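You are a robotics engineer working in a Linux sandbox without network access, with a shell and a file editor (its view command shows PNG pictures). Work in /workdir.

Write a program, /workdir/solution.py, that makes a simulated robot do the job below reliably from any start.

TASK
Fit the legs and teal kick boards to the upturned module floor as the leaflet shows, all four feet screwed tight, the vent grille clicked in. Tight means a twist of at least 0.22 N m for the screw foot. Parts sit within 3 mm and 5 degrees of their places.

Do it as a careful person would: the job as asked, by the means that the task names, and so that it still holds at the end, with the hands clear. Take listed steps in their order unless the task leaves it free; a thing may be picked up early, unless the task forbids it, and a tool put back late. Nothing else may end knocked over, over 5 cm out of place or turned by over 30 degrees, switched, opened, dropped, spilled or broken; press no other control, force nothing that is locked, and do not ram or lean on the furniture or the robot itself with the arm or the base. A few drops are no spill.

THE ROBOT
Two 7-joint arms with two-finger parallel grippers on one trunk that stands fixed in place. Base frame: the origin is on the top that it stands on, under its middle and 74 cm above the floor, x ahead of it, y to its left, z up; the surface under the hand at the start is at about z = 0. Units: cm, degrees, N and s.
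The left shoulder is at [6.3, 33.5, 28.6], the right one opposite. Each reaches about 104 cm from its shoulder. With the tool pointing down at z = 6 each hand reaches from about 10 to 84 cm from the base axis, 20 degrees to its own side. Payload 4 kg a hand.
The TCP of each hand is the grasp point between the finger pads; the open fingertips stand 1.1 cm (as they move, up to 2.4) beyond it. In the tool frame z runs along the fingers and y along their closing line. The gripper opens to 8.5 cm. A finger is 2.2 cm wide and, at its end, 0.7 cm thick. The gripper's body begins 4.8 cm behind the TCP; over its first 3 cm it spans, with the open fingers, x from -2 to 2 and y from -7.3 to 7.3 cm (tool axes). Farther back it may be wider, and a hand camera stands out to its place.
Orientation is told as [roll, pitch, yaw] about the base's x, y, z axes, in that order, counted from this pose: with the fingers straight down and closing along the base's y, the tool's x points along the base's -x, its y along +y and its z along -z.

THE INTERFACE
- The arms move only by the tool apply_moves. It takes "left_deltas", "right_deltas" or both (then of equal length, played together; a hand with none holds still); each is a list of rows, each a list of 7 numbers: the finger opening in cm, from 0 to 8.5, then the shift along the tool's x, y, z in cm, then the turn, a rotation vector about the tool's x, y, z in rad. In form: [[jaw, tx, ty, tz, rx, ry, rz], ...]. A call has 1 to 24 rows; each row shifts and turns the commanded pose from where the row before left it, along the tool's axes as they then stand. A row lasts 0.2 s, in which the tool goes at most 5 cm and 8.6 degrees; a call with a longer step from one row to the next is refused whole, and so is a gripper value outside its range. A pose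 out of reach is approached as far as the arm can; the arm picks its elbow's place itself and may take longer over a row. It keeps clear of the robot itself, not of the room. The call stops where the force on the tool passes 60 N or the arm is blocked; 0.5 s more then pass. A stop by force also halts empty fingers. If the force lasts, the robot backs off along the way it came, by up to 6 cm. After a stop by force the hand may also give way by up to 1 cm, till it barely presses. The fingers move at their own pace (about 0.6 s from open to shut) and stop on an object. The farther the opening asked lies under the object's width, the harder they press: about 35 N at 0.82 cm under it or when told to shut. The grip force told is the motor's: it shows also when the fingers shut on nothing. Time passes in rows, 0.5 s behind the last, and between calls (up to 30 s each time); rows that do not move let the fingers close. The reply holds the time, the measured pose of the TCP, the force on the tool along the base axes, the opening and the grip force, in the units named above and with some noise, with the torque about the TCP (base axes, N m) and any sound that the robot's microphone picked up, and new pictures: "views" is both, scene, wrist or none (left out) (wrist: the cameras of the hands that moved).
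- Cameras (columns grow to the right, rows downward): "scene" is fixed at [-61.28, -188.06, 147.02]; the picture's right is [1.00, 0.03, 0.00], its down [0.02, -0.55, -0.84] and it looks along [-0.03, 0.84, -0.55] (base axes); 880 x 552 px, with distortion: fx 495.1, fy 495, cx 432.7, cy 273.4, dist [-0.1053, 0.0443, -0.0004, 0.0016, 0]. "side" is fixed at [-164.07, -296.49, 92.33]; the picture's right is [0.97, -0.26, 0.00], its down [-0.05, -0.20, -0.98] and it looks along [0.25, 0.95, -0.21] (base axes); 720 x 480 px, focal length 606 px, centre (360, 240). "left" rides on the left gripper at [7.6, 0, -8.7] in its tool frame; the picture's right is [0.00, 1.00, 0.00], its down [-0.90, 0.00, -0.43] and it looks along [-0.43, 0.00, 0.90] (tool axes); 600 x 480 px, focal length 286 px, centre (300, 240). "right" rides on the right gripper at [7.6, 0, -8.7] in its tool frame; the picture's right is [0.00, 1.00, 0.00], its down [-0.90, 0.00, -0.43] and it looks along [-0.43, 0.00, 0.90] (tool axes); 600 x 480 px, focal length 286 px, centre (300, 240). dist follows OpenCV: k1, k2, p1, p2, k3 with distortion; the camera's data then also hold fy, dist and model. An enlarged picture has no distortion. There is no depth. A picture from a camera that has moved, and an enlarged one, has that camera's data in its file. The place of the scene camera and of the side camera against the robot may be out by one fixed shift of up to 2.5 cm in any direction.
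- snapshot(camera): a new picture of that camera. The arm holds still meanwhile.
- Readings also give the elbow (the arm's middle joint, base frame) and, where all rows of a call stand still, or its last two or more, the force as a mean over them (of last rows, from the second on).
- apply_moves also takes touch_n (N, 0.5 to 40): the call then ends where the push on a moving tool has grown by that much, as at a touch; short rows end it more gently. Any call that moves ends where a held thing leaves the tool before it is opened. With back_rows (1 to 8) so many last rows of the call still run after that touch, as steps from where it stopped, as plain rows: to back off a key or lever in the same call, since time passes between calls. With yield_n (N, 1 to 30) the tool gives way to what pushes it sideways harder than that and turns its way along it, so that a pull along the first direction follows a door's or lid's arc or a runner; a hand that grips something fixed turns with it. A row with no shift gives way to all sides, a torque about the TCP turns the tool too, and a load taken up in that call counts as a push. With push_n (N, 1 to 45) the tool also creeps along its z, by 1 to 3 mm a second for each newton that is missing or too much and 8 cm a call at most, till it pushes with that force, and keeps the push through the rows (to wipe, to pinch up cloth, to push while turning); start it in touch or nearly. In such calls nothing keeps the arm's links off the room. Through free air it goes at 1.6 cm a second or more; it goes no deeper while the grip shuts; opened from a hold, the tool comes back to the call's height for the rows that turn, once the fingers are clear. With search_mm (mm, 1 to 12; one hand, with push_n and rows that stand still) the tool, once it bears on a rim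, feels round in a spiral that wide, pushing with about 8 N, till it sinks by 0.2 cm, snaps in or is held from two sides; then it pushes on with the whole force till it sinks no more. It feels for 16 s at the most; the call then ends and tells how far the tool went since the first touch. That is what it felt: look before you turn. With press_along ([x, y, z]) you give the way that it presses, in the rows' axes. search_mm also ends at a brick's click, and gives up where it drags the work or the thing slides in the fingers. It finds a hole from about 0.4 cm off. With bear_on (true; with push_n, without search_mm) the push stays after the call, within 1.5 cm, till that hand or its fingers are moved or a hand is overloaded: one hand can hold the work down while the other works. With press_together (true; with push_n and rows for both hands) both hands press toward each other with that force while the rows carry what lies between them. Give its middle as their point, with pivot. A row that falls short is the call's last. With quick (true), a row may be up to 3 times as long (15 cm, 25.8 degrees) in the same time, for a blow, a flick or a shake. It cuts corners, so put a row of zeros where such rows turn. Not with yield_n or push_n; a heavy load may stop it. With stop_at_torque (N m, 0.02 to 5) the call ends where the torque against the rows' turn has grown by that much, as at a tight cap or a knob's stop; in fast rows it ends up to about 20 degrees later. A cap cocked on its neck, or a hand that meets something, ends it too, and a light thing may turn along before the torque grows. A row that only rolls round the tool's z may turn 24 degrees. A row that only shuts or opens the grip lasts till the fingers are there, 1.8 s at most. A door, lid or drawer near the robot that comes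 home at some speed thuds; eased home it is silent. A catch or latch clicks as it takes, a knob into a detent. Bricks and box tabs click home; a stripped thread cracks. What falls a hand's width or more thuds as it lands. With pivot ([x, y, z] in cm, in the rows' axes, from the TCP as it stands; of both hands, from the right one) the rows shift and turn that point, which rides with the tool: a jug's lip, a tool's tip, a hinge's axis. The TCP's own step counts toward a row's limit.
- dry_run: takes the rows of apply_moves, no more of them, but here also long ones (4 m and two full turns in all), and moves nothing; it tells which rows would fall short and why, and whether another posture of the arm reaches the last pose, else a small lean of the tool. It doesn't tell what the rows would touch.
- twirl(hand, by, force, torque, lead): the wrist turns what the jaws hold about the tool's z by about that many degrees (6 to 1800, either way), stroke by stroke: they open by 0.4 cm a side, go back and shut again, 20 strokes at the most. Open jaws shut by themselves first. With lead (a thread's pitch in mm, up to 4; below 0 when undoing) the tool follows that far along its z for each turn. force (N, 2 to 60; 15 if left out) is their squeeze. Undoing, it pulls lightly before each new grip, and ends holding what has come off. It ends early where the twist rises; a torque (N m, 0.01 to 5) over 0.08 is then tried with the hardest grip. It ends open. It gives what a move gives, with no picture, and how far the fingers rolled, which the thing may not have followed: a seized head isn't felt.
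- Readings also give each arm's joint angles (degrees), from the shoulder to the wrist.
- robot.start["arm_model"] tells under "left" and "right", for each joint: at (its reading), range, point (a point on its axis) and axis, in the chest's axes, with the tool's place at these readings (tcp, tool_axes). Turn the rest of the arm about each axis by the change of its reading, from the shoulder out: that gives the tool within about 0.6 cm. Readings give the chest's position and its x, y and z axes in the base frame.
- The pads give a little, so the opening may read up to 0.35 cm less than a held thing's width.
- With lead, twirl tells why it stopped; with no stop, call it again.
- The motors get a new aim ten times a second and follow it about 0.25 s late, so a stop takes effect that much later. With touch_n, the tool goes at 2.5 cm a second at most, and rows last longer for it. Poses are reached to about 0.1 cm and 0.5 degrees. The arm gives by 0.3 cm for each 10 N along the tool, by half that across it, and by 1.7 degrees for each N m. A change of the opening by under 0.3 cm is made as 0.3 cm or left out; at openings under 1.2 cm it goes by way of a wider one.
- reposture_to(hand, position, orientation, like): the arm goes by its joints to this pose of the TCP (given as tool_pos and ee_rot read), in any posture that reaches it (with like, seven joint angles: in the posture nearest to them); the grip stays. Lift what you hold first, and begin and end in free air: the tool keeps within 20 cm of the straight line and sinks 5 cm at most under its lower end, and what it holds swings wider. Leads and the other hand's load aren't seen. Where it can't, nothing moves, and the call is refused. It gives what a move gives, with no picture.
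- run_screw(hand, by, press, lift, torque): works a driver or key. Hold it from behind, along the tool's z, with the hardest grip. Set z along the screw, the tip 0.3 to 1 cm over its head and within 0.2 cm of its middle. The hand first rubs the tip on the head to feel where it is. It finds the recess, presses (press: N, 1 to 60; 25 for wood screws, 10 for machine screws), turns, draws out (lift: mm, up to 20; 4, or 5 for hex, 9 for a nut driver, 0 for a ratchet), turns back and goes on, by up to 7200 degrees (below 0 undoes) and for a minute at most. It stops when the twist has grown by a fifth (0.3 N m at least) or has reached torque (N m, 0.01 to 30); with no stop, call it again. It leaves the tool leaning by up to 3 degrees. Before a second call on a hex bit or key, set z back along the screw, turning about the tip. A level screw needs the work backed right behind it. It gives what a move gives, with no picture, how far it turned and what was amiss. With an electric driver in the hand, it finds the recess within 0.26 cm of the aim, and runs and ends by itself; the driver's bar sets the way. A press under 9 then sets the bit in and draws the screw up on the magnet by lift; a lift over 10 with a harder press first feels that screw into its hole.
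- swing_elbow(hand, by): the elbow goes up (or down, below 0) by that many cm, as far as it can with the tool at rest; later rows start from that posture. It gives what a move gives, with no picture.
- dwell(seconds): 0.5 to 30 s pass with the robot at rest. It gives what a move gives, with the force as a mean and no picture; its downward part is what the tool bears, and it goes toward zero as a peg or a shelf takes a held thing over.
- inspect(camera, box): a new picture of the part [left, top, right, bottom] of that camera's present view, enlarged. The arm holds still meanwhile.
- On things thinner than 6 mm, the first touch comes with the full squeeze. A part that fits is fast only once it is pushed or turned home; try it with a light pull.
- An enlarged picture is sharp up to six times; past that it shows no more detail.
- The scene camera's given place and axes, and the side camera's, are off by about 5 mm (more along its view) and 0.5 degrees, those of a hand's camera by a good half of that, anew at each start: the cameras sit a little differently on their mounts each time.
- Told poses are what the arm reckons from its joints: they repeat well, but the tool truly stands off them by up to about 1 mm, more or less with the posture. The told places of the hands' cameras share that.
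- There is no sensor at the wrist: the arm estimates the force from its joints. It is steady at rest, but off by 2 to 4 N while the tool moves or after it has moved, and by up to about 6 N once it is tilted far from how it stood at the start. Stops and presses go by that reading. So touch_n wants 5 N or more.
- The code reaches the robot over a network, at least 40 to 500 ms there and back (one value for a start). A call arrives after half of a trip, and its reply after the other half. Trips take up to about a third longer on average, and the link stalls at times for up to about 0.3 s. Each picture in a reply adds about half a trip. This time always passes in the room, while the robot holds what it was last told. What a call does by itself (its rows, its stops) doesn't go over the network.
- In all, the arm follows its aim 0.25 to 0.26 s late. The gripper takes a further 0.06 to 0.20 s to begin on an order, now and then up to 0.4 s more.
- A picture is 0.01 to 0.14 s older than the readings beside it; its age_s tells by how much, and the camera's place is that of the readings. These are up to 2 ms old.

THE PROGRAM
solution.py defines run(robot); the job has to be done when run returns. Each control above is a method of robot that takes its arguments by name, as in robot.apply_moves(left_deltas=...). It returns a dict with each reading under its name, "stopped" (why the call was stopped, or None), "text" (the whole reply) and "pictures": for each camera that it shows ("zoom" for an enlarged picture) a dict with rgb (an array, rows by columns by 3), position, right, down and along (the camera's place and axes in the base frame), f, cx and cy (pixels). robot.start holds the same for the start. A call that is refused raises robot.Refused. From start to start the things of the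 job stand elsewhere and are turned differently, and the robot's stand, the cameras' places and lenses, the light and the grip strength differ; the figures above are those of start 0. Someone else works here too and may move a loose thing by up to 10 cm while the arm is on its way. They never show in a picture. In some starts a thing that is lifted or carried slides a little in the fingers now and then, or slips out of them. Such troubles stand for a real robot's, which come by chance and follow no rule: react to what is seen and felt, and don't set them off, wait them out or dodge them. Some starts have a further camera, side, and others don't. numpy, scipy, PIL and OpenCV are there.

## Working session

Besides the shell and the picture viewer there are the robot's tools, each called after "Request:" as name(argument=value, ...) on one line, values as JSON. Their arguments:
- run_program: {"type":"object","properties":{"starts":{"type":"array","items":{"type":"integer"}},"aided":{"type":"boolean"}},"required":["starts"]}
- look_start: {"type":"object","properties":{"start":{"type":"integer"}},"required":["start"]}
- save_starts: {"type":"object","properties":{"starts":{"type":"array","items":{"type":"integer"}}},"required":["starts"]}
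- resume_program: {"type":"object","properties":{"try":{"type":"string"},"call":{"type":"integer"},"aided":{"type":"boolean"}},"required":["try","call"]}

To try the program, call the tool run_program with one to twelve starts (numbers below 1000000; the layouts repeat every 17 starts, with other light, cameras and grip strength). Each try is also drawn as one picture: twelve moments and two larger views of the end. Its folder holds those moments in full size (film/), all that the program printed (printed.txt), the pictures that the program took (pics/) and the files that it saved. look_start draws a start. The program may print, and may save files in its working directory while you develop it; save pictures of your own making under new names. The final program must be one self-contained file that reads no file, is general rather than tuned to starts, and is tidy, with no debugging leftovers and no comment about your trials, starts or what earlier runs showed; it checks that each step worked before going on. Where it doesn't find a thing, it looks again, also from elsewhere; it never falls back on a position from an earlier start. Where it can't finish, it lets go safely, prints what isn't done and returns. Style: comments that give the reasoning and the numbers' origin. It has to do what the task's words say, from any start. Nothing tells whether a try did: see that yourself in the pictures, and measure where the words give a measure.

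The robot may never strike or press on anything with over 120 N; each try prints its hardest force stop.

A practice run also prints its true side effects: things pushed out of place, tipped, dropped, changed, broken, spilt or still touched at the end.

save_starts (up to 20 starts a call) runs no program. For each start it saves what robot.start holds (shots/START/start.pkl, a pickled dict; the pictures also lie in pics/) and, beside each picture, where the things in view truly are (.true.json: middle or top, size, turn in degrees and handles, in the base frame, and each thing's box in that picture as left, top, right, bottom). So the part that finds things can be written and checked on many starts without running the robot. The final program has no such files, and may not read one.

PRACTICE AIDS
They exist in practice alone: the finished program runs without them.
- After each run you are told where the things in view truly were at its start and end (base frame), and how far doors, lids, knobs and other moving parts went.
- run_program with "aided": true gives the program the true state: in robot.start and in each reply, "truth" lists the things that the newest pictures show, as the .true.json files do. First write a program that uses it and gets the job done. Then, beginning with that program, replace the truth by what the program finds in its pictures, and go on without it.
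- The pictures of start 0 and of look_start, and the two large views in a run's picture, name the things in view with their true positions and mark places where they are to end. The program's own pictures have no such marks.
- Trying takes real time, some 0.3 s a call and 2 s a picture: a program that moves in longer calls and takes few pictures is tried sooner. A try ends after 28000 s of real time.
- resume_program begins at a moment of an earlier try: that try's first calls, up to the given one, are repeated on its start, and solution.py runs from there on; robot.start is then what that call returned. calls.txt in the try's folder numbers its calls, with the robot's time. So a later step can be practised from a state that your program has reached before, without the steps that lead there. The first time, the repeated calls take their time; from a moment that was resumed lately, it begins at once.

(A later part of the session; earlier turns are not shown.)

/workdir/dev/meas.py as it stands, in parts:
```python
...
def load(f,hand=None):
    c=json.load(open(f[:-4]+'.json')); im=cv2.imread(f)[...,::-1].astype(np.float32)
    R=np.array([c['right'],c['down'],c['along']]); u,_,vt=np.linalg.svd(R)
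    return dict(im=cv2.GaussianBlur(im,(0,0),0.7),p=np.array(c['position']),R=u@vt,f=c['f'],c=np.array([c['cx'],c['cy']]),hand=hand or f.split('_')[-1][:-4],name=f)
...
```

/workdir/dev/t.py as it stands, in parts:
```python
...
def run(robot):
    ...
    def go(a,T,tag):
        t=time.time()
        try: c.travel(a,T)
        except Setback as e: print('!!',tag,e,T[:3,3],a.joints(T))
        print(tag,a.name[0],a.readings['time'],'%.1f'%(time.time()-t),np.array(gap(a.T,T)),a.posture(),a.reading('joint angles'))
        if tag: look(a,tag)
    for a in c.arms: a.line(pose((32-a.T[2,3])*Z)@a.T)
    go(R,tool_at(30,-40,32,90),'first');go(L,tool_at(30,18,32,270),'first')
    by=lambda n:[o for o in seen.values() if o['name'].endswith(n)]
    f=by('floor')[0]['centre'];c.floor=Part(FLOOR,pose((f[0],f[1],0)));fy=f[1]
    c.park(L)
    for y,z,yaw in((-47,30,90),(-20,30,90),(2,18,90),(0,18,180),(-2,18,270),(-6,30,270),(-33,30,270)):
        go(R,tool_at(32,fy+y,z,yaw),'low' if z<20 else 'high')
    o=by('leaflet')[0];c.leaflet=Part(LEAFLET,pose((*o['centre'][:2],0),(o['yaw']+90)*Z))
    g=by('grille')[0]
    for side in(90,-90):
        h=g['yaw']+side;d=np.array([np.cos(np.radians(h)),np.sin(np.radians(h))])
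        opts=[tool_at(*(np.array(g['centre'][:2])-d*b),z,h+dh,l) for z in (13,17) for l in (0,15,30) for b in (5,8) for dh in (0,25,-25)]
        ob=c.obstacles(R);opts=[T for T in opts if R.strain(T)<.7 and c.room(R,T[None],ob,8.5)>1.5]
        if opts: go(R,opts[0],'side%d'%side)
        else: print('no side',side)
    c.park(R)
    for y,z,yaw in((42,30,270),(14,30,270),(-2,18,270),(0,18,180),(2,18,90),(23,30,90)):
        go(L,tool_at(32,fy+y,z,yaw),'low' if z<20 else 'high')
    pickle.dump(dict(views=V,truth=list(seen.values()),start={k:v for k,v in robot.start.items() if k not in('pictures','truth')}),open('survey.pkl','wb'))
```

Request:
run_program(starts=[1,15], aided=true)

```text
start 1: the program ran to its end; ended at 88 s after 39 calls; force stops 0; side effects: none; picture: runs/017_start1/film.png
truly, at the start (base frame, cm): plinth leg middle [29.5, -18.8, 2.8], turned -166.0 degrees; plinth leg middle [32.0, -27.2, 2.8], turned 24.0 degrees; plinth leg middle [25.5, -6.4, 2.8], turned 67.0 degrees; plinth leg middle [40.7, -3.8, 2.8], turned 172.0 degrees; short kick board middle [34.5, 38.0, 3.4], turned 0.0 degrees; short kick board middle [34.5, 47.0, 3.4], turned 0.0 degrees; long kick board middle [35.9, 63.8, 2.9], turned -167.0 degrees; screw foot middle [23.6, -34.9, 1.1], turned -135.0 degrees; screw foot middle [47.2, -21.2, 1.1], turned 2.0 degrees; screw foot middle [10.6, -19.5, 1.1], turned 35.0 degrees; screw foot middle [13.4, -6.3, 1.1], turned 60.0 degrees; vent grille middle [40.4, -18.1, 2.0], turned -82.0 degrees; plinth leaflet middle [62.4, 9.3, 13.3], turned -90.0 degrees; module floor middle [32.5, 15.0, 4.3], turned -90.0 degrees
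truly, at the end (base frame, cm): plinth leg middle [29.5, -18.8, 2.8], turned -166.0 degrees; plinth leg middle [32.0, -27.2, 2.8], turned 24.0 degrees; plinth leg middle [25.5, -6.4, 2.8], turned 67.0 degrees; plinth leg middle [40.7, -3.8, 2.8], turned 172.0 degrees; short kick board middle [34.5, 38.0, 3.4], turned 0.0 degrees; short kick board middle [34.5, 47.0, 3.4], turned 0.0 degrees; long kick board middle [35.9, 63.8, 2.9], turned -167.0 degrees; screw foot middle [23.6, -34.9, 1.1], turned -135.0 degrees; screw foot middle [47.2, -21.2, 1.1], turned 2.0 degrees; screw foot middle [10.6, -19.5, 1.1], turned 35.0 degrees; screw foot middle [13.4, -6.3, 1.1], turned 60.0 degrees; vent grille middle [40.4, -18.1, 2.0], turned -82.0 degrees; module floor middle [32.5, 15.0, 4.3], turned -90.0 degrees
first r 10.9 3.9 [0.  0.3] [-16.4  -7.6 111.1   0.1  76.5  73.9] [ -2.7  -8.1  11.9 111.4   1.6  76.5 -76.1]
first l 15.7 1.5 [0.1 0.3] [ -31.8   -2.9  107.    -0.1   76.1 -121.5] [  54.2   -3.8   21.2  107.6    1.3   76.1 -123. ]
high r 22.6 1.0 [0.1 0.2] [  2.5  -5.3 113.1  -0.1  72.5  92.6] [  3.5  -5.4   1.2 113.1   0.2  72.5 -92.4]
high r 26.9 1.3 [0.2 0.1] [ 46.8  11.   95.6   0.1  73.5 136.9] [  30.9   12.1  -19.4   95.     4.1   73.6 -141.1]
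low r 31.0 1.0 [0.1 0.3] [ 62.5  40.6  71.1  -0.1  68.5 152.7] [  54.6   41.7  -15.1   70.7   10.8   69.2 -160. ]
low r 35.6 1.9 [0.  0.2] [61.6 38.  76.1  0.  66.  61.4] [ 42.3  43.2 -36.7  75.2  25.9  69.8 -80. ]
low r 40.1 1.7 [0.1 0.2] [ 60.5  35.6  80.5  -0.   63.8 -29.5] [ 31.2  48.6 -58.4  79.1  41.5  74.8  -1.1]
high r 43.1 0.8 [0.1 0.2] [ 58.2  25.8  74.2   0.   79.8 -31.7] [ 25.6  39.4 -65.   72.7  35.2  88.3   4.4]
high r 46.7 1.1 [0.1 0.1] [ 30.    0.1 107.8   0.1  72.  -60.1] [-43.   23.1 -96.4 106.2  23.5  77.5  30.8]
side90 r 51.6 1.6 [0.  0.1] [  25.7   18.3  123.2    0.    38.6 -162.3] [-25.5  58.6 -92.4 121.6  61.4  76.   94.8]
side-90 r 58.5 2.5 [0.1 0.3] [ 21.8  27.8 106.2  -0.1  45.7  14. ] [-10.2  37.3 -48.5 105.   34.6  53.4 -46.1]
high l 66.3 1.5 [0.1 0.2] [ 43.    7.3 100.   -0.1  72.6 -47.2] [ -3.1   8.3  46.6 101.2  -6.4  73.1 -39. ]
high l 70.1 1.2 [0.  0.4] [ -9.1  -5.2 112.8   0.3  72.1 -99.4] [  27.1   -5.9   16.4  113.2    2.    72.2 -101.6]
low l 73.3 0.9 [0.1 0.3] [ -37.7   12.5  118.8    0.3   48.6 -127.7] [  45.1   12.4    9.   119.1   -2.2   48.6 -124.7]
low l 77.9 1.4 [0.1 0.2] [-34.8  11.4 120.4   0.   48.4 -34.6] [ 29.8  11.6  -5.5 120.2   1.4  48.4 -35.9]
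low l 82.7 1.9 [0.1 0.2] [-31.3   9.8 122.3  -0.2  47.8  58.9] [ 14.2  10.9 -19.5 121.8   4.7  48.   53.5]
high l 86.2 1.3 [0.2 0.3] [ 11.1  -5.1 112.7  -0.2  72.2 101.2] [-12.1  -5.   -0.7 112.6  -0.3  72.3 101.5]

start 15: the program ran to its end; ended at 82 s after 39 calls; force stops 0; side effects: none; picture: runs/017_start15/film.png
truly, at the start (base frame, cm): plinth leg middle [36.5, -45.3, 2.8], turned 41.0 degrees; plinth leg middle [31.9, -54.2, 2.8], turned -54.0 degrees; plinth leg middle [35.9, -70.7, 2.8], turned -68.0 degrees; plinth leg middle [43.7, -54.6, 2.8], turned -90.0 degrees; short kick board middle [21.2, -0.4, 2.9], turned -112.0 degrees; short kick board middle [43.8, 0.9, 2.9], turned -96.0 degrees; long kick board middle [43.2, 15.3, 2.9], turned 177.0 degrees; screw foot middle [36.2, -61.7, 1.1], turned -108.0 degrees; screw foot middle [21.6, -53.1, 1.1], turned 177.0 degrees; screw foot middle [47.7, -37.6, 1.1], turned -31.0 degrees; screw foot middle [23.6, -62.0, 1.1], turned 157.0 degrees; vent grille middle [6.8, -54.9, 0.9], turned 84.0 degrees; plinth leaflet middle [62.4, -29.0, 13.3], turned -90.0 degrees; module floor middle [32.5, -25.0, 4.3], turned -90.0 degrees
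truly, at the end (base frame, cm): plinth leg middle [36.5, -45.3, 2.8], turned 41.0 degrees; plinth leg middle [31.9, -54.2, 2.8], turned -54.0 degrees; plinth leg middle [35.9, -70.7, 2.8], turned -68.0 degrees; plinth leg middle [43.7, -54.6, 2.8], turned -90.0 degrees; short kick board middle [21.2, -0.4, 2.9], turned -112.0 degrees; short kick board middle [43.8, 0.9, 2.9], turned -96.0 degrees; long kick board middle [43.2, 15.3, 2.9], turned 177.0 degrees; screw foot middle [36.2, -61.7, 1.1], turned -108.0 degrees; screw foot middle [21.6, -53.1, 1.1], turned 177.0 degrees; screw foot middle [47.7, -37.6, 1.1], turned -31.0 degrees; screw foot middle [23.6, -62.0, 1.1], turned 157.0 degrees; vent grille middle [6.8, -54.9, 0.9], turned 84.0 degrees; module floor middle [32.5, -25.0, 4.3], turned -90.0 degrees
first r 5.9 1.4 [0.1 0.2] [-16.1  -7.8 111.2  -0.2  76.4  73.8] [-17.6  -7.8  -0.9 111.2   0.   76.4 -73.2]
first l 15.5 3.7 [0.1 0.1] [ -31.8   -3.1  107.2   -0.1   75.9 -121.8] [  48.9   -3.7   16.2  107.7    1.    75.8 -123. ]
high r 20.6 1.6 [0.1 0.2] [-56.4  22.6  79.4   0.2  78.1  33.5] [-46.7  22.7  15.   79.9  -6.   78.3 -28.2]
high r 24.0 1.0 [0.1 0.1] [-24.6  -1.9 109.6  -0.1  72.3  65.4] [-20.6  -2.    4.2 109.7   0.2  72.2 -65.3]
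low r 27.2 1.0 [0.1 0.1] [ 21.4   6.5 126.3  -0.1  47.3 111.4] [   6.     7.3  -16.6  125.9    2.9   47.3 -114.4]
low r 31.6 1.3 [0.1 0.3] [ 16.9   5.7 127.2   0.3  47.1  16.4] [ -5.6   7.  -24.3 126.6   3.6  47.2 -20.7]
low r 36.0 1.3 [0.1 0.3] [ 13.    5.2 128.1  -0.   46.7 -77.3] [-22.    7.7 -38.  127.2   6.5  46.8  70.1]
high r 38.5 0.9 [0.1 0.4] [  4.8  -5.5 113.   -0.2  72.2 -85.1] [-30.4  -5.6 -31.  112.3  -2.8  72.3  90.3]
high r 42.6 1.3 [0.  0.2] [ -43.8    8.    99.1   -0.1   72.7 -133.8] [-55.4   8.6 -13.3  98.8   2.2  72.6 131.6]
side90 r 47.8 1.4 [0.1 0.4] [-75.5   8.  138.5  -0.2  33.8 -69.1] [-66.9   7.8  10.  138.8  -2.2  33.7  72.4]
side-90 r 54.4 2.2 [0.1 0.2] [-100.9    6.2  140.9   -0.2   32.8   85.4] [-57.7   7.3  48.8 142.1  -9.9  33.3 -71.6]
high l 59.2 0.5 [0.1 0.4] [ -31.6    1.2  106.9    0.    72.3 -121.5] [  51.4    0.7   20.4  107.5   -0.2   72.2 -120.8]
high l 63.2 1.4 [0.1 0.1] [ -59.4   28.3   70.1   -0.1   81.7 -149.4] [  67.9   28.4   14.9   70.5   -7.2   82.  -143.7]
low l 67.7 1.3 [0.1 0.1] [ -66.5   54.3   43.2   -0.1   82.5 -156.5] [  70.9   54.4   13.7   43.5  -11.3   83.1 -151.4]
low l 72.8 1.4 [0.1 0.4] [-65.8  50.9  50.5   0.1  78.5 -65.4] [ 64.2  51.1  -3.9  50.3   3.2  78.6 -66.9]
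low l 77.0 1.5 [0.1 0.3] [-65.2  48.   56.2   0.3  75.6  24.8] [ 55.9  50.1 -22.5  55.6  17.8  77.   15.2]
high l 80.2 1.2 [0.1 0.1] [-53.4  18.   85.8   0.   76.2  36.5] [ 34.3  20.3 -27.1  85.2   9.4  76.7  27.9]
```

```bash
cd /workdir; ls runs | tail -3
```

```text
016_start0
017_start1
017_start15
```

```bash
cd /workdir && cat > dev/sm.py <<'EOF'
import sys,pickle,cv2,numpy as np
d=pickle.load(open(sys.argv[1]+'/survey.pkl','rb'));sc=float(sys.argv[2]);cols=int(sys.argv[3]);ims=[]
for k,v in enumerate(d['views']):
    i=cv2.resize(v['pic']['rgb'][...,::-1].copy(),None,fx=sc,fy=sc,interpolation=cv2.INTER_AREA);cv2.putText(i,'%d %s %s'%(k,v['hand'][0],v['tag']),(3,13),0,.45,(0,255,255),1);ims.append(i)
while len(ims)%cols: ims.append(ims[0]*0)
cv2.imwrite('pics/m.png',np.vstack([np.hstack(ims[i:i+cols]) for i in range(0,len(ims),cols)]))
EOF
python dev/sm.py runs/017_start15 .52 5
```

```text
(no output)
```

View /workdir/pics/m.png

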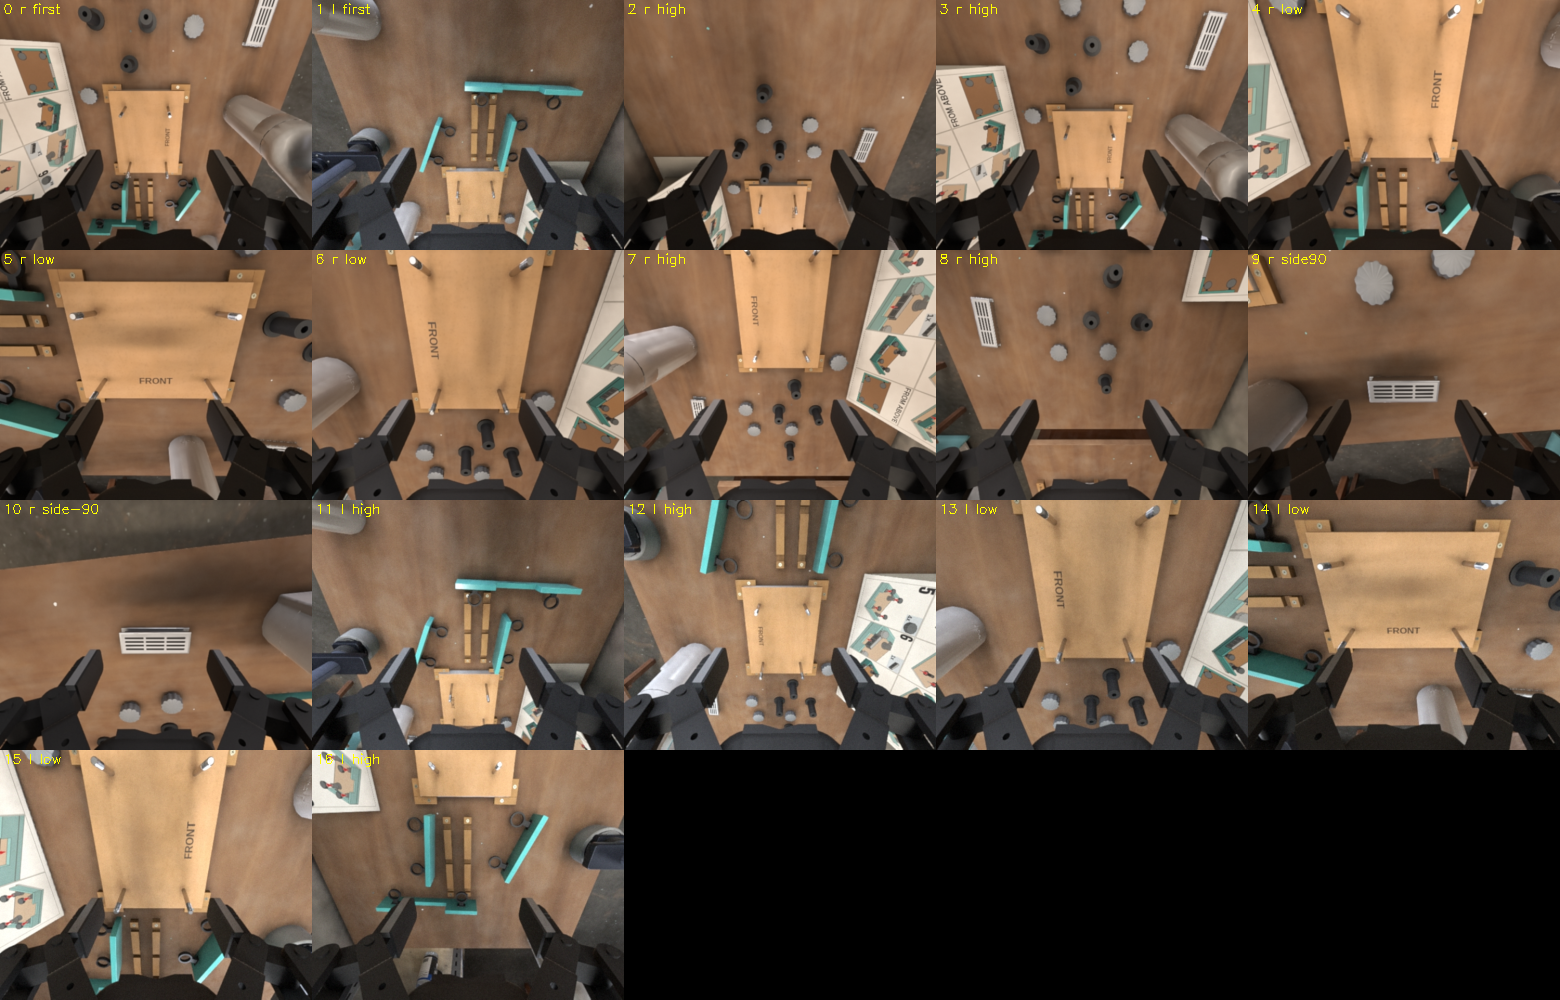

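```bash
cd /workdir && sed -i "s/(2,18,90),(0,18,180),(-2,18,270)/(0,22,90),(0,19,180),(0,22,270)/; s/(-2,18,270),(0,18,180),(2,18,90)/(0,22,270),(0,19,180),(0,22,90)/; s/z<20/z<25/g; s/a.reading('joint angles'))/a.reading('joint angles'),file=open('log.txt','a'))/" dev/t.py && cat src/a_geom.py src/b_parts.py src/d_arm.py src/e_moves.py dev/t.py > solution.py
```

```text
(no output)
```

Request:
run_program(starts=[102,104,105,107,108,109,110,111,112,113,114,115], aided=true)

```text
start 102: the program ran to its end; ended at 72 s after 40 calls; force stops 0; side effects: none; picture: runs/018_start102/film.png
truly, at the start (base frame, cm): plinth leg middle [14.7, -36.0, 2.8], turned 165.0 degrees; plinth leg middle [14.7, -45.3, 2.8], turned -38.0 degrees; plinth leg middle [57.4, -43.3, 2.8], turned -99.0 degrees; plinth leg middle [32.2, -26.2, 2.8], turned -107.0 degrees; short kick board middle [34.5, 18.0, 3.4], turned 0.0 degrees; short kick board middle [34.5, 27.0, 3.4], turned 0.0 degrees; long kick board middle [35.5, 35.8, 3.4], turned 0.0 degrees; screw foot middle [35.3, -37.6, 1.1], turned 139.0 degrees; screw foot middle [23.7, -40.9, 1.1], turned -39.0 degrees; screw foot middle [47.3, -10.5, 1.1], turned -102.0 degrees; vent grille middle [44.4, -33.1, 0.9], turned 115.0 degrees; module floor middle [32.5, -5.0, 4.3], turned -90.0 degrees; plinth leaflet middle [61.9, -8.2, 13.3], turned -90.0 degrees
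truly, at the end (base frame, cm): plinth leg middle [14.7, -36.0, 2.8], turned 165.0 degrees; plinth leg middle [14.7, -45.3, 2.8], turned -38.0 degrees; plinth leg middle [57.4, -43.3, 2.8], turned -99.0 degrees; plinth leg middle [32.2, -26.2, 2.8], turned -107.0 degrees; short kick board middle [34.5, 18.0, 3.4], turned 0.0 degrees; short kick board middle [34.5, 27.0, 3.4], turned 0.0 degrees; long kick board middle [35.5, 35.8, 3.4], turned 0.0 degrees; screw foot middle [9.7, -23.7, 1.1], turned -124.0 degrees; screw foot middle [35.3, -37.6, 1.1], turned 139.0 degrees; screw foot middle [23.7, -40.9, 1.1], turned -39.0 degrees; screw foot middle [47.3, -10.5, 1.1], turned -102.0 degrees; vent grille middle [44.4, -33.1, 0.9], turned 115.0 degrees; module floor middle [32.5, -5.0, 4.3], turned -90.0 degrees; plinth leaflet middle [61.9, -8.2, 13.3], turned -90.0 degrees

start 104: the program ran to its end; ended at 80 s after 39 calls; force stops 0; side effects: none; picture: runs/018_start104/film.png
truly, at the start (base frame, cm): plinth leg middle [53.1, -17.7, 2.8], turned 1.0 degrees; plinth leg middle [26.8, 2.4, 2.8], turned 179.0 degrees; plinth leg middle [29.5, -15.1, 2.8], turned 139.0 degrees; plinth leg middle [41.7, 1.7, 2.8], turned -142.0 degrees; short kick board middle [34.5, 48.0, 3.4], turned 0.0 degrees; short kick board middle [34.5, 57.0, 3.4], turned 0.0 degrees; long kick board middle [35.5, 65.8, 3.4], turned 0.0 degrees; screw foot middle [47.7, 23.7, 1.1], turned 133.0 degrees; screw foot middle [11.5, 13.4, 1.1], turned 171.0 degrees; screw foot middle [10.4, -8.8, 1.1], turned -176.0 degrees; screw foot middle [49.0, 2.0, 1.1], turned -78.0 degrees; vent grille middle [47.9, -9.3, 0.9], turned 8.0 degrees; plinth leaflet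 middle [62.4, 21.0, 13.3], turned -90.0 degrees; module floor middle [32.5, 25.0, 4.3], turned -90.0 degrees
truly, at the end (base frame, cm): plinth leg middle [53.1, -17.7, 2.8], turned 1.0 degrees; plinth leg middle [26.8, 2.4, 2.8], turned 179.0 degrees; plinth leg middle [29.5, -15.1, 2.8], turned 139.0 degrees; plinth leg middle [41.7, 1.7, 2.8], turned -142.0 degrees; short kick board middle [34.5, 48.0, 3.4], turned 0.0 degrees; short kick board middle [34.5, 57.0, 3.4], turned 0.0 degrees; long kick board middle [35.5, 65.8, 3.4], turned 0.0 degrees; screw foot middle [47.7, 23.7, 1.1], turned 133.0 degrees; screw foot middle [11.5, 13.4, 1.1], turned 171.0 degrees; screw foot middle [10.4, -8.8, 1.1], turned -176.0 degrees; screw foot middle [49.0, 2.0, 1.1], turned -78.0 degrees; vent grille middle [47.9, -9.3, 0.9], turned 8.0 degrees; module floor middle [32.5, 25.0, 4.3], turned -90.0 degrees

start 105: the program ran to its end; ended at 76 s after 39 calls; force stops 0; side effects: none; picture: runs/018_start105/film.png
truly, at the start (base frame, cm): plinth leg middle [14.0, -24.7, 2.8], turned 37.0 degrees; plinth leg middle [20.6, -50.4, 2.8], turned 33.0 degrees; plinth leg middle [4.7, -19.6, 2.8], turned 108.0 degrees; plinth leg middle [35.2, -23.8, 2.8], turned 110.0 degrees; short kick board middle [34.5, 18.0, 3.4], turned 0.0 degrees; short kick board middle [34.5, 27.0, 3.4], turned 0.0 degrees; long kick board middle [35.5, 35.8, 3.4], turned 0.0 degrees; screw foot middle [44.8, -30.9, 1.1], turned -16.0 degrees; screw foot middle [50.1, -47.8, 1.1], turned 84.0 degrees; screw foot middle [16.4, -13.0, 1.1], turned 81.0 degrees; screw foot middle [33.0, -38.3, 1.1], turned 36.0 degrees; vent grille middle [32.9, -51.2, 0.9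], turned 25.0 degrees; plinth leaflet middle [59.3, -9.3, 13.3], turned -91.0 degrees; module floor middle [32.5, -5.0, 4.3], turned -90.0 degrees
truly, at the end (base frame, cm): plinth leg middle [14.0, -24.7, 2.8], turned 37.0 degrees; plinth leg middle [20.6, -50.4, 2.8], turned 33.0 degrees; plinth leg middle [35.2, -23.8, 2.8], turned 110.0 degrees; short kick board middle [34.5, 18.0, 3.4], turned 0.0 degrees; short kick board middle [34.5, 27.0, 3.4], turned 0.0 degrees; long kick board middle [35.5, 35.8, 3.4], turned 0.0 degrees; screw foot middle [44.8, -30.9, 1.1], turned -16.0 degrees; screw foot middle [50.1, -47.8, 1.1], turned 84.0 degrees; screw foot middle [16.4, -13.0, 1.1], turned 81.0 degrees; screw foot middle [33.0, -38.3, 1.1], turned 36.0 degrees; vent grille middle [32.9, -51.2, 0.9], turned 25.0 degrees; module floor middle [32.5, -5.0, 4.3], turned -90.0 degrees; plinth leaflet middle [59.3, -9.3, 13.3], turned -91.0 degrees

start 107: the program ran to its end; ended at 62 s after 36 calls; force stops 0; side effects: none; picture: runs/018_start107/film.png
truly, at the start (base frame, cm): plinth leg middle [43.4, -30.3, 2.8], turned -93.0 degrees; plinth leg middle [17.3, -39.5, 2.8], turned 30.0 degrees; plinth leg middle [39.0, -39.1, 2.8], turned 76.0 degrees; plinth leg middle [34.8, -50.6, 2.8], turned 86.0 degrees; short kick board middle [34.5, 18.0, 3.4], turned 0.0 degrees; short kick board middle [34.5, 27.0, 3.4], turned 0.0 degrees; long kick board middle [27.9, 36.4, 2.9], turned 177.0 degrees; screw foot middle [53.3, -49.4, 1.1], turned 167.0 degrees; screw foot middle [12.3, -3.4, 1.1], turned -170.0 degrees; screw foot middle [36.8, -23.0, 1.1], turned 91.0 degrees; screw foot middle [47.2, -16.1, 1.1], turned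 47.0 degrees; vent grille middle [6.1, -20.4, 0.9], turned 59.0 degrees; plinth leaflet middle [62.5, -9.2, 13.3], turned -91.0 degrees; module floor middle [32.5, -5.0, 4.3], turned -90.0 degrees
truly, at the end (base frame, cm): plinth leg middle [43.4, -30.3, 2.8], turned -93.0 degrees; plinth leg middle [17.3, -39.5, 2.8], turned 30.0 degrees; plinth leg middle [39.0, -39.1, 2.8], turned 76.0 degrees; plinth leg middle [34.8, -50.6, 2.8], turned 86.0 degrees; short kick board middle [34.5, 18.0, 3.4], turned 0.0 degrees; short kick board middle [34.5, 27.0, 3.4], turned 0.0 degrees; long kick board middle [27.9, 36.4, 2.9], turned 177.0 degrees; screw foot middle [53.3, -49.4, 1.1], turned 167.0 degrees; screw foot middle [12.3, -3.4, 1.1], turned -170.0 degrees; screw foot middle [36.8, -23.0, 1.1], turned 91.0 degrees; screw foot middle [47.2, -16.1, 1.1], turned 47.0 degrees; vent grille middle [6.1, -20.4, 0.9], turned 59.0 degrees; module floor middle [32.5, -5.0, 4.3], turned -90.0 degrees
no side 90
!! side-90 no free way for the right hand [ -0.8 -16.3  13. ] [123.2  11.8 137.   -9.2  45.1 -18.6]

start 108: the program ran to its end; ended at 88 s after 39 calls; force stops 0; side effects: none; picture: runs/018_start108/film.png
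truly, at the start (base frame, cm): plinth leg middle [46.2, -18.7, 2.8], turned 171.0 degrees; plinth leg middle [30.7, -28.2, 2.8], turned 101.0 degrees; plinth leg middle [17.2, -14.2, 2.8], turned 44.0 degrees; plinth leg middle [37.6, -45.7, 2.8], turned 59.0 degrees; short kick board middle [34.5, 18.0, 3.4], turned 0.0 degrees; short kick board middle [47.3, 31.5, 2.9], turned -23.0 degrees; long kick board middle [34.5, 45.8, 2.9], turned -6.0 degrees; screw foot middle [43.8, -34.7, 1.1], turned -125.0 degrees; screw foot middle [25.3, -43.3, 1.1], turned 107.0 degrees; screw foot middle [23.3, -31.1, 1.1], turned 81.0 degrees; screw foot middle [15.9, -24.4, 1.1], turned -35.0 degrees; vent grille middle [40.6, -25.7, 0.9], turned 25.0 degrees; plinth leaflet middle [60.7, 0.1, 13.3], turned -88.0 degrees; module floor middle [32.5, -5.0, 4.3], turned -90.0 degrees
truly, at the end (base frame, cm): plinth leg middle [46.2, -18.7, 2.8], turned 171.0 degrees; plinth leg middle [30.7, -28.2, 2.8], turned 101.0 degrees; plinth leg middle [17.2, -14.2, 2.8], turned 44.0 degrees; plinth leg middle [37.6, -45.7, 2.8], turned 59.0 degrees; short kick board middle [34.5, 18.0, 3.4], turned 0.0 degrees; short kick board middle [47.3, 31.5, 2.9], turned -23.0 degrees; long kick board middle [34.5, 45.8, 2.9], turned -6.0 degrees; screw foot middle [43.8, -34.7, 1.1], turned -125.0 degrees; screw foot middle [25.3, -43.3, 1.1], turned 107.0 degrees; screw foot middle [23.3, -31.1, 1.1], turned 81.0 degrees; screw foot middle [15.9, -24.4, 1.1], turned -35.0 degrees; vent grille middle [40.6, -25.7, 0.9], turned 25.0 degrees; module floor middle [32.5, -5.0, 4.3], turned -90.0 degrees; plinth leaflet middle [60.7, 0.1, 13.3], turned -88.0 degrees

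start 109: the program ran to its end; ended at 67 s after 37 calls; force stops 0; side effects: none; picture: runs/018_start109/film.png
truly, at the start (base frame, cm): plinth leg middle [7.2, -11.7, 2.8], turned 103.0 degrees; plinth leg middle [17.4, -32.1, 2.8], turned -26.0 degrees; plinth leg middle [38.1, -15.0, 2.8], turned 13.0 degrees; plinth leg middle [53.0, -18.6, 2.8], turned 140.0 degrees; short kick board middle [34.5, 38.0, 3.4], turned 0.0 degrees; short kick board middle [34.5, 47.0, 3.4], turned 0.0 degrees; long kick board middle [35.5, 55.8, 3.4], turned 0.0 degrees; screw foot middle [36.5, -27.5, 1.1], turned -17.0 degrees; screw foot middle [18.6, 4.2, 1.1], turned -89.0 degrees; vent grille middle [46.5, -6.7, 0.9], turned 86.0 degrees; plinth leaflet middle [62.4, 11.0, 13.3], turned -90.0 degrees; module floor middle [32.5, 15.0, 4.3], turned -90.0 degrees
truly, at the end (base frame, cm): plinth leg middle [7.2, -11.7, 2.8], turned 103.0 degrees; plinth leg middle [17.4, -32.1, 2.8], turned -26.0 degrees; plinth leg middle [38.1, -15.0, 2.8], turned 13.0 degrees; plinth leg middle [53.0, -18.6, 2.8], turned 140.0 degrees; short kick board middle [34.5, 38.0, 3.4], turned 0.0 degrees; short kick board middle [34.5, 47.0, 3.4], turned 0.0 degrees; long kick board middle [35.5, 55.8, 3.4], turned 0.0 degrees; screw foot middle [36.5, -27.5, 1.1], turned -17.0 degrees; screw foot middle [18.6, 4.2, 1.1], turned -89.0 degrees; screw foot middle [12.5, -24.0, 1.1], turned -44.0 degrees; vent grille middle [46.5, -6.7, 0.9], turned 86.0 degrees; module floor middle [32.5, 15.0, 4.3], turned -90.0 degrees
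no side 90

start 110: the program ran to its end; ended at 92 s after 39 calls; force stops 0; side effects: none; picture: runs/018_start110/film.png
truly, at the start (base frame, cm): plinth leg middle [31.0, -31.6, 2.8], turned -22.0 degrees; plinth leg middle [26.1, -45.6, 2.8], turned 52.0 degrees; plinth leg middle [18.3, -43.7, 2.8], turned -69.0 degrees; plinth leg middle [36.9, -45.7, 2.8], turned -147.0 degrees; short kick board middle [34.5, 13.0, 3.4], turned 0.0 degrees; short kick board middle [34.5, 22.0, 3.4], turned 0.0 degrees; long kick board middle [41.9, 31.8, 2.9], turned 175.0 degrees; screw foot middle [23.4, -56.7, 1.1], turned 170.0 degrees; screw foot middle [42.5, -30.3, 1.1], turned -161.0 degrees; screw foot middle [53.1, -38.0, 1.1], turned 29.0 degrees; screw foot middle [43.6, -40.1, 1.1], turned 1.0 degrees; vent grille middle [17.5, -35.1, 0.9], turned 1.0 degrees; plinth leaflet middle [60.2, -9.6, 13.3], turned -90.0 degrees; module floor middle [32.5, -10.0, 4.3], turned -90.0 degrees
truly, at the end (base frame, cm): plinth leg middle [31.0, -31.6, 2.8], turned -22.0 degrees; plinth leg middle [26.1, -45.6, 2.8], turned 52.0 degrees; plinth leg middle [18.3, -43.7, 2.8], turned -69.0 degrees; plinth leg middle [36.9, -45.7, 2.8], turned -147.0 degrees; short kick board middle [34.5, 13.0, 3.4], turned 0.0 degrees; short kick board middle [34.5, 22.0, 3.4], turned 0.0 degrees; long kick board middle [41.9, 31.8, 2.9], turned 175.0 degrees; screw foot middle [23.4, -56.7, 1.1], turned 170.0 degrees; screw foot middle [42.5, -30.3, 1.1], turned -161.0 degrees; screw foot middle [53.1, -38.0, 1.1], turned 29.0 degrees; screw foot middle [43.6, -40.1, 1.1], turned 1.0 degrees; vent grille middle [17.5, -35.1, 0.9], turned 1.0 degrees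; module floor middle [32.5, -10.0, 4.3], turned -90.0 degrees; plinth leaflet middle [60.2, -9.6, 13.3], turned -90.0 degrees

start 111: the program ran to its end; ended at 82 s after 40 calls; force stops 0; side effects: none; picture: runs/018_start111/film.png
truly, at the start (base frame, cm): plinth leg middle [17.2, -20.7, 2.8], turned -47.0 degrees; plinth leg middle [46.0, -30.6, 2.8], turned -37.0 degrees; plinth leg middle [27.9, -52.0, 2.8], turned 171.0 degrees; plinth leg middle [45.2, -52.2, 2.8], turned -161.0 degrees; short kick board middle [34.5, 18.0, 3.4], turned 0.0 degrees; short kick board middle [34.5, 27.0, 3.4], turned 0.0 degrees; long kick board middle [41.8, 38.1, 2.9], turned -173.0 degrees; screw foot middle [44.0, -23.6, 1.1], turned 78.0 degrees; screw foot middle [47.8, -13.3, 1.1], turned 97.0 degrees; screw foot middle [19.1, -38.2, 1.1], turned -162.0 degrees; screw foot middle [30.7, -29.5, 1.1], turned 170.0 degrees; vent grille middle [44.1, -42.6, 2.0], turned -114.0 degrees; module floor middle [32.5, -5.0, 4.3], turned -90.0 degrees; plinth leaflet middle [62.4, -9.0, 13.3], turned -90.0 degrees
truly, at the end (base frame, cm): plinth leg middle [17.2, -20.7, 2.8], turned -47.0 degrees; plinth leg middle [46.0, -30.6, 2.8], turned -37.0 degrees; plinth leg middle [27.9, -52.0, 2.8], turned 171.0 degrees; plinth leg middle [45.2, -52.2, 2.8], turned -161.0 degrees; short kick board middle [34.5, 18.0, 3.4], turned 0.0 degrees; short kick board middle [34.5, 27.0, 3.4], turned 0.0 degrees; long kick board middle [41.8, 38.1, 2.9], turned -173.0 degrees; screw foot middle [44.0, -23.6, 1.1], turned 78.0 degrees; screw foot middle [47.8, -13.3, 1.1], turned 97.0 degrees; screw foot middle [19.1, -38.2, 1.1], turned -162.0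 degrees; screw foot middle [30.7, -29.5, 1.1], turned 170.0 degrees; vent grille middle [44.1, -42.6, 2.0], turned -114.0 degrees; module floor middle [32.5, -5.0, 4.3], turned -90.0 degrees

start 112: the program ran to its end; ended at 78 s after 39 calls; force stops 0; side effects: none; picture: runs/018_start112/film.png
truly, at the start (base frame, cm): plinth leg middle [45.9, -43.7, 2.8], turned 134.0 degrees; plinth leg middle [2.8, -20.5, 2.8], turned 77.0 degrees; plinth leg middle [46.6, -27.8, 2.8], turned 151.0 degrees; plinth leg middle [21.6, -42.3, 2.8], turned -60.0 degrees; short kick board middle [34.5, 18.0, 3.4], turned 0.0 degrees; short kick board middle [34.5, 27.0, 3.4], turned 0.0 degrees; long kick board middle [35.5, 35.8, 3.4], turned 0.0 degrees; screw foot middle [46.7, 2.2, 1.1], turned -97.0 degrees; screw foot middle [47.2, -16.4, 1.1], turned -60.0 degrees; screw foot middle [25.9, -29.5, 1.1], turned 57.0 degrees; screw foot middle [37.6, -54.6, 1.1], turned -95.0 degrees; vent grille middle [38.5, -35.2, 0.9], turned 80.0 degrees; module floor middle [32.5, -5.0, 4.3], turned -90.0 degrees; plinth leaflet middle [62.4, -9.0, 13.3], turned -90.0 degrees
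truly, at the end (base frame, cm): plinth leg middle [45.9, -43.7, 2.8], turned 134.0 degrees; plinth leg middle [2.8, -20.5, 2.8], turned 77.0 degrees; plinth leg middle [46.6, -27.8, 2.8], turned 151.0 degrees; plinth leg middle [21.6, -42.3, 2.8], turned -60.0 degrees; short kick board middle [34.5, 18.0, 3.4], turned 0.0 degrees; short kick board middle [34.5, 27.0, 3.4], turned 0.0 degrees; long kick board middle [35.5, 35.8, 3.4], turned 0.0 degrees; screw foot middle [46.7, 2.2, 1.1], turned -97.0 degrees; screw foot middle [47.2, -16.4, 1.1], turned -60.0 degrees; screw foot middle [25.9, -29.5, 1.1], turned 57.0 degrees; screw foot middle [37.6, -54.6, 1.1], turned -95.0 degrees; vent grille middle [38.5, -35.2, 0.9], turned 80.0 degrees; module floor middle [32.5, -5.0, 4.3], turned -90.0 degrees

start 113: the program ran to its end; ended at 81 s after 40 calls; force stops 0; side effects: none; picture: runs/018_start113/film.png
truly, at the start (base frame, cm): plinth leg middle [30.4, -28.4, 2.8], turned 64.0 degrees; plinth leg middle [37.7, -32.8, 2.8], turned 172.0 degrees; plinth leg middle [16.1, -34.0, 2.8], turned 120.0 degrees; plinth leg middle [58.0, -38.0, 2.8], turned -168.0 degrees; short kick board middle [34.5, 18.0, 3.4], turned 0.0 degrees; short kick board middle [34.5, 27.0, 3.4], turned 0.0 degrees; long kick board middle [41.7, 36.5, 2.9], turned -174.0 degrees; screw foot middle [47.1, -52.4, 1.1], turned -179.0 degrees; screw foot middle [48.2, -43.3, 1.1], turned 170.0 degrees; screw foot middle [15.2, -19.9, 1.1], turned 140.0 degrees; screw foot middle [35.7, -41.8, 1.1], turned -101.0 degrees; vent grille middle [22.6, -40.5, 0.9], turned 179.0 degrees; plinth leaflet middle [60.1, -2.7, 13.3], turned -92.0 degrees; module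 floor middle [32.5, -5.0, 4.3], turned -90.0 degrees
truly, at the end (base frame, cm): plinth leg middle [30.4, -28.4, 2.8], turned 64.0 degrees; plinth leg middle [37.7, -32.8, 2.8], turned 172.0 degrees; plinth leg middle [16.1, -34.0, 2.8], turned 120.0 degrees; plinth leg middle [58.0, -38.0, 2.8], turned -168.0 degrees; short kick board middle [34.5, 18.0, 3.4], turned 0.0 degrees; short kick board middle [34.5, 27.0, 3.4], turned 0.0 degrees; long kick board middle [41.7, 36.5, 2.9], turned -174.0 degrees; screw foot middle [47.1, -52.4, 1.1], turned -179.0 degrees; screw foot middle [48.2, -43.3, 1.1], turned 170.0 degrees; screw foot middle [15.2, -19.9, 1.1], turned 140.0 degrees; screw foot middle [35.7, -41.8, 1.1], turned -101.0 degrees; vent grille middle [22.6, -40.5, 0.9], turned 179.0 degrees; module floor middle [32.5, -5.0, 4.3], turned -90.0 degrees; plinth leaflet middle [60.1, -2.7, 13.3], turned -92.0 degrees

start 114: the program ran to its end; ended at 77 s after 40 calls; force stops 0; side effects: none; picture: runs/018_start114/film.png
truly, at the start (base frame, cm): plinth leg middle [20.3, -26.4, 2.8], turned -76.0 degrees; plinth leg middle [15.7, -35.5, 2.8], turned 9.0 degrees; plinth leg middle [60.7, -33.0, 2.8], turned 97.0 degrees; plinth leg middle [33.1, -56.9, 2.8], turned 7.0 degrees; short kick board middle [34.5, 18.0, 3.4], turned 0.0 degrees; short kick board middle [34.5, 27.0, 3.4], turned 0.0 degrees; long kick board middle [22.6, 45.2, 2.9], turned -12.0 degrees; screw foot middle [33.3, -33.1, 1.1], turned 158.0 degrees; screw foot middle [23.9, -39.4, 1.1], turned -22.0 degrees; screw foot middle [41.1, -28.0, 1.1], turned 60.0 degrees; screw foot middle [25.7, -47.5, 1.1], turned -44.0 degrees; vent grille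 middle [45.6, -43.0, 0.9], turned -16.0 degrees; module floor middle [32.5, -5.0, 4.3], turned -90.0 degrees; plinth leaflet middle [58.0, -3.6, 13.3], turned -95.0 degrees
truly, at the end (base frame, cm): plinth leg middle [20.3, -26.4, 2.8], turned -76.0 degrees; plinth leg middle [15.7, -35.5, 2.8], turned 9.0 degrees; plinth leg middle [60.7, -33.0, 2.8], turned 97.0 degrees; plinth leg middle [33.1, -56.9, 2.8], turned 7.0 degrees; short kick board middle [34.5, 18.0, 3.4], turned 0.0 degrees; short kick board middle [34.5, 27.0, 3.4], turned 0.0 degrees; long kick board middle [22.6, 45.2, 2.9], turned -12.0 degrees; screw foot middle [33.3, -33.1, 1.1], turned 158.0 degrees; screw foot middle [23.9, -39.4, 1.1], turned -22.0 degrees; screw foot middle [41.1, -28.0, 1.1], turned 60.0 degrees; screw foot middle [25.7, -47.5, 1.1], turned -44.0 degrees; vent grille middle [45.6, -43.0, 0.9], turned -16.0 degrees; module floor middle [32.5, -5.0, 4.3], turned -90.0 degrees; plinth leaflet middle [58.0, -3.6, 13.3], turned -95.0 degrees

start 115: the program ran to its end; ended at 73 s after 39 calls; force stops 0; side effects: none; picture: runs/018_start115/film.png
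truly, at the start (base frame, cm): plinth leg middle [23.1, 4.7, 2.8], turned -65.0 degrees; plinth leg middle [39.4, 0.8, 2.8], turned -42.0 degrees; plinth leg middle [54.3, -5.1, 2.8], turned -106.0 degrees; plinth leg middle [14.7, -21.0, 2.8], turned -31.0 degrees; short kick board middle [34.5, 48.0, 3.4], turned 0.0 degrees; short kick board middle [34.5, 57.0, 3.4], turned 0.0 degrees; long kick board middle [35.5, 65.8, 3.4], turned 0.0 degrees; screw foot middle [13.9, 18.5, 1.1], turned -68.0 degrees; screw foot middle [24.9, -4.0, 1.1], turned -3.0 degrees; screw foot middle [8.6, 10.4, 1.1], turned 73.0 degrees; screw foot middle [45.0, -8.9, 1.1], turned 116.0 degrees; vent grille middle [46.7, -19.2, 0.9], turned -116.0 degrees; module floor middle [32.5, 25.0, 4.3], turned -90.0 degrees; plinth leaflet middle [61.9, 21.8, 13.3], turned -88.0 degrees
truly, at the end (base frame, cm): plinth leg middle [23.1, 4.7, 2.8], turned -65.0 degrees; plinth leg middle [39.4, 0.8, 2.8], turned -42.0 degrees; plinth leg middle [14.7, -21.0, 2.8], turned -31.0 degrees; short kick board middle [34.5, 48.0, 3.4], turned 0.0 degrees; short kick board middle [34.5, 57.0, 3.4], turned 0.0 degrees; long kick board middle [35.5, 65.8, 3.4], turned 0.0 degrees; screw foot middle [13.9, 18.5, 1.1], turned -68.0 degrees; screw foot middle [24.9, -4.0, 1.1], turned -3.0 degrees; screw foot middle [8.6, 10.4, 1.1], turned 73.0 degrees; screw foot middle [45.0, -8.9, 1.1], turned 116.0 degrees; vent grille middle [46.7, -19.2, 0.9], turned -116.0 degrees; module floor middle [32.5, 25.0, 4.3], turned -90.0 degrees; plinth leaflet middle [61.9, 21.8, 13.3], turned -88.0 degrees
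```

```bash
cd /workdir; ls runs | tail -12
```

```text
018_start102
018_start104
018_start105
018_start107
018_start108
018_start109
018_start110
018_start111
018_start112
018_start113
018_start114
018_start115
```

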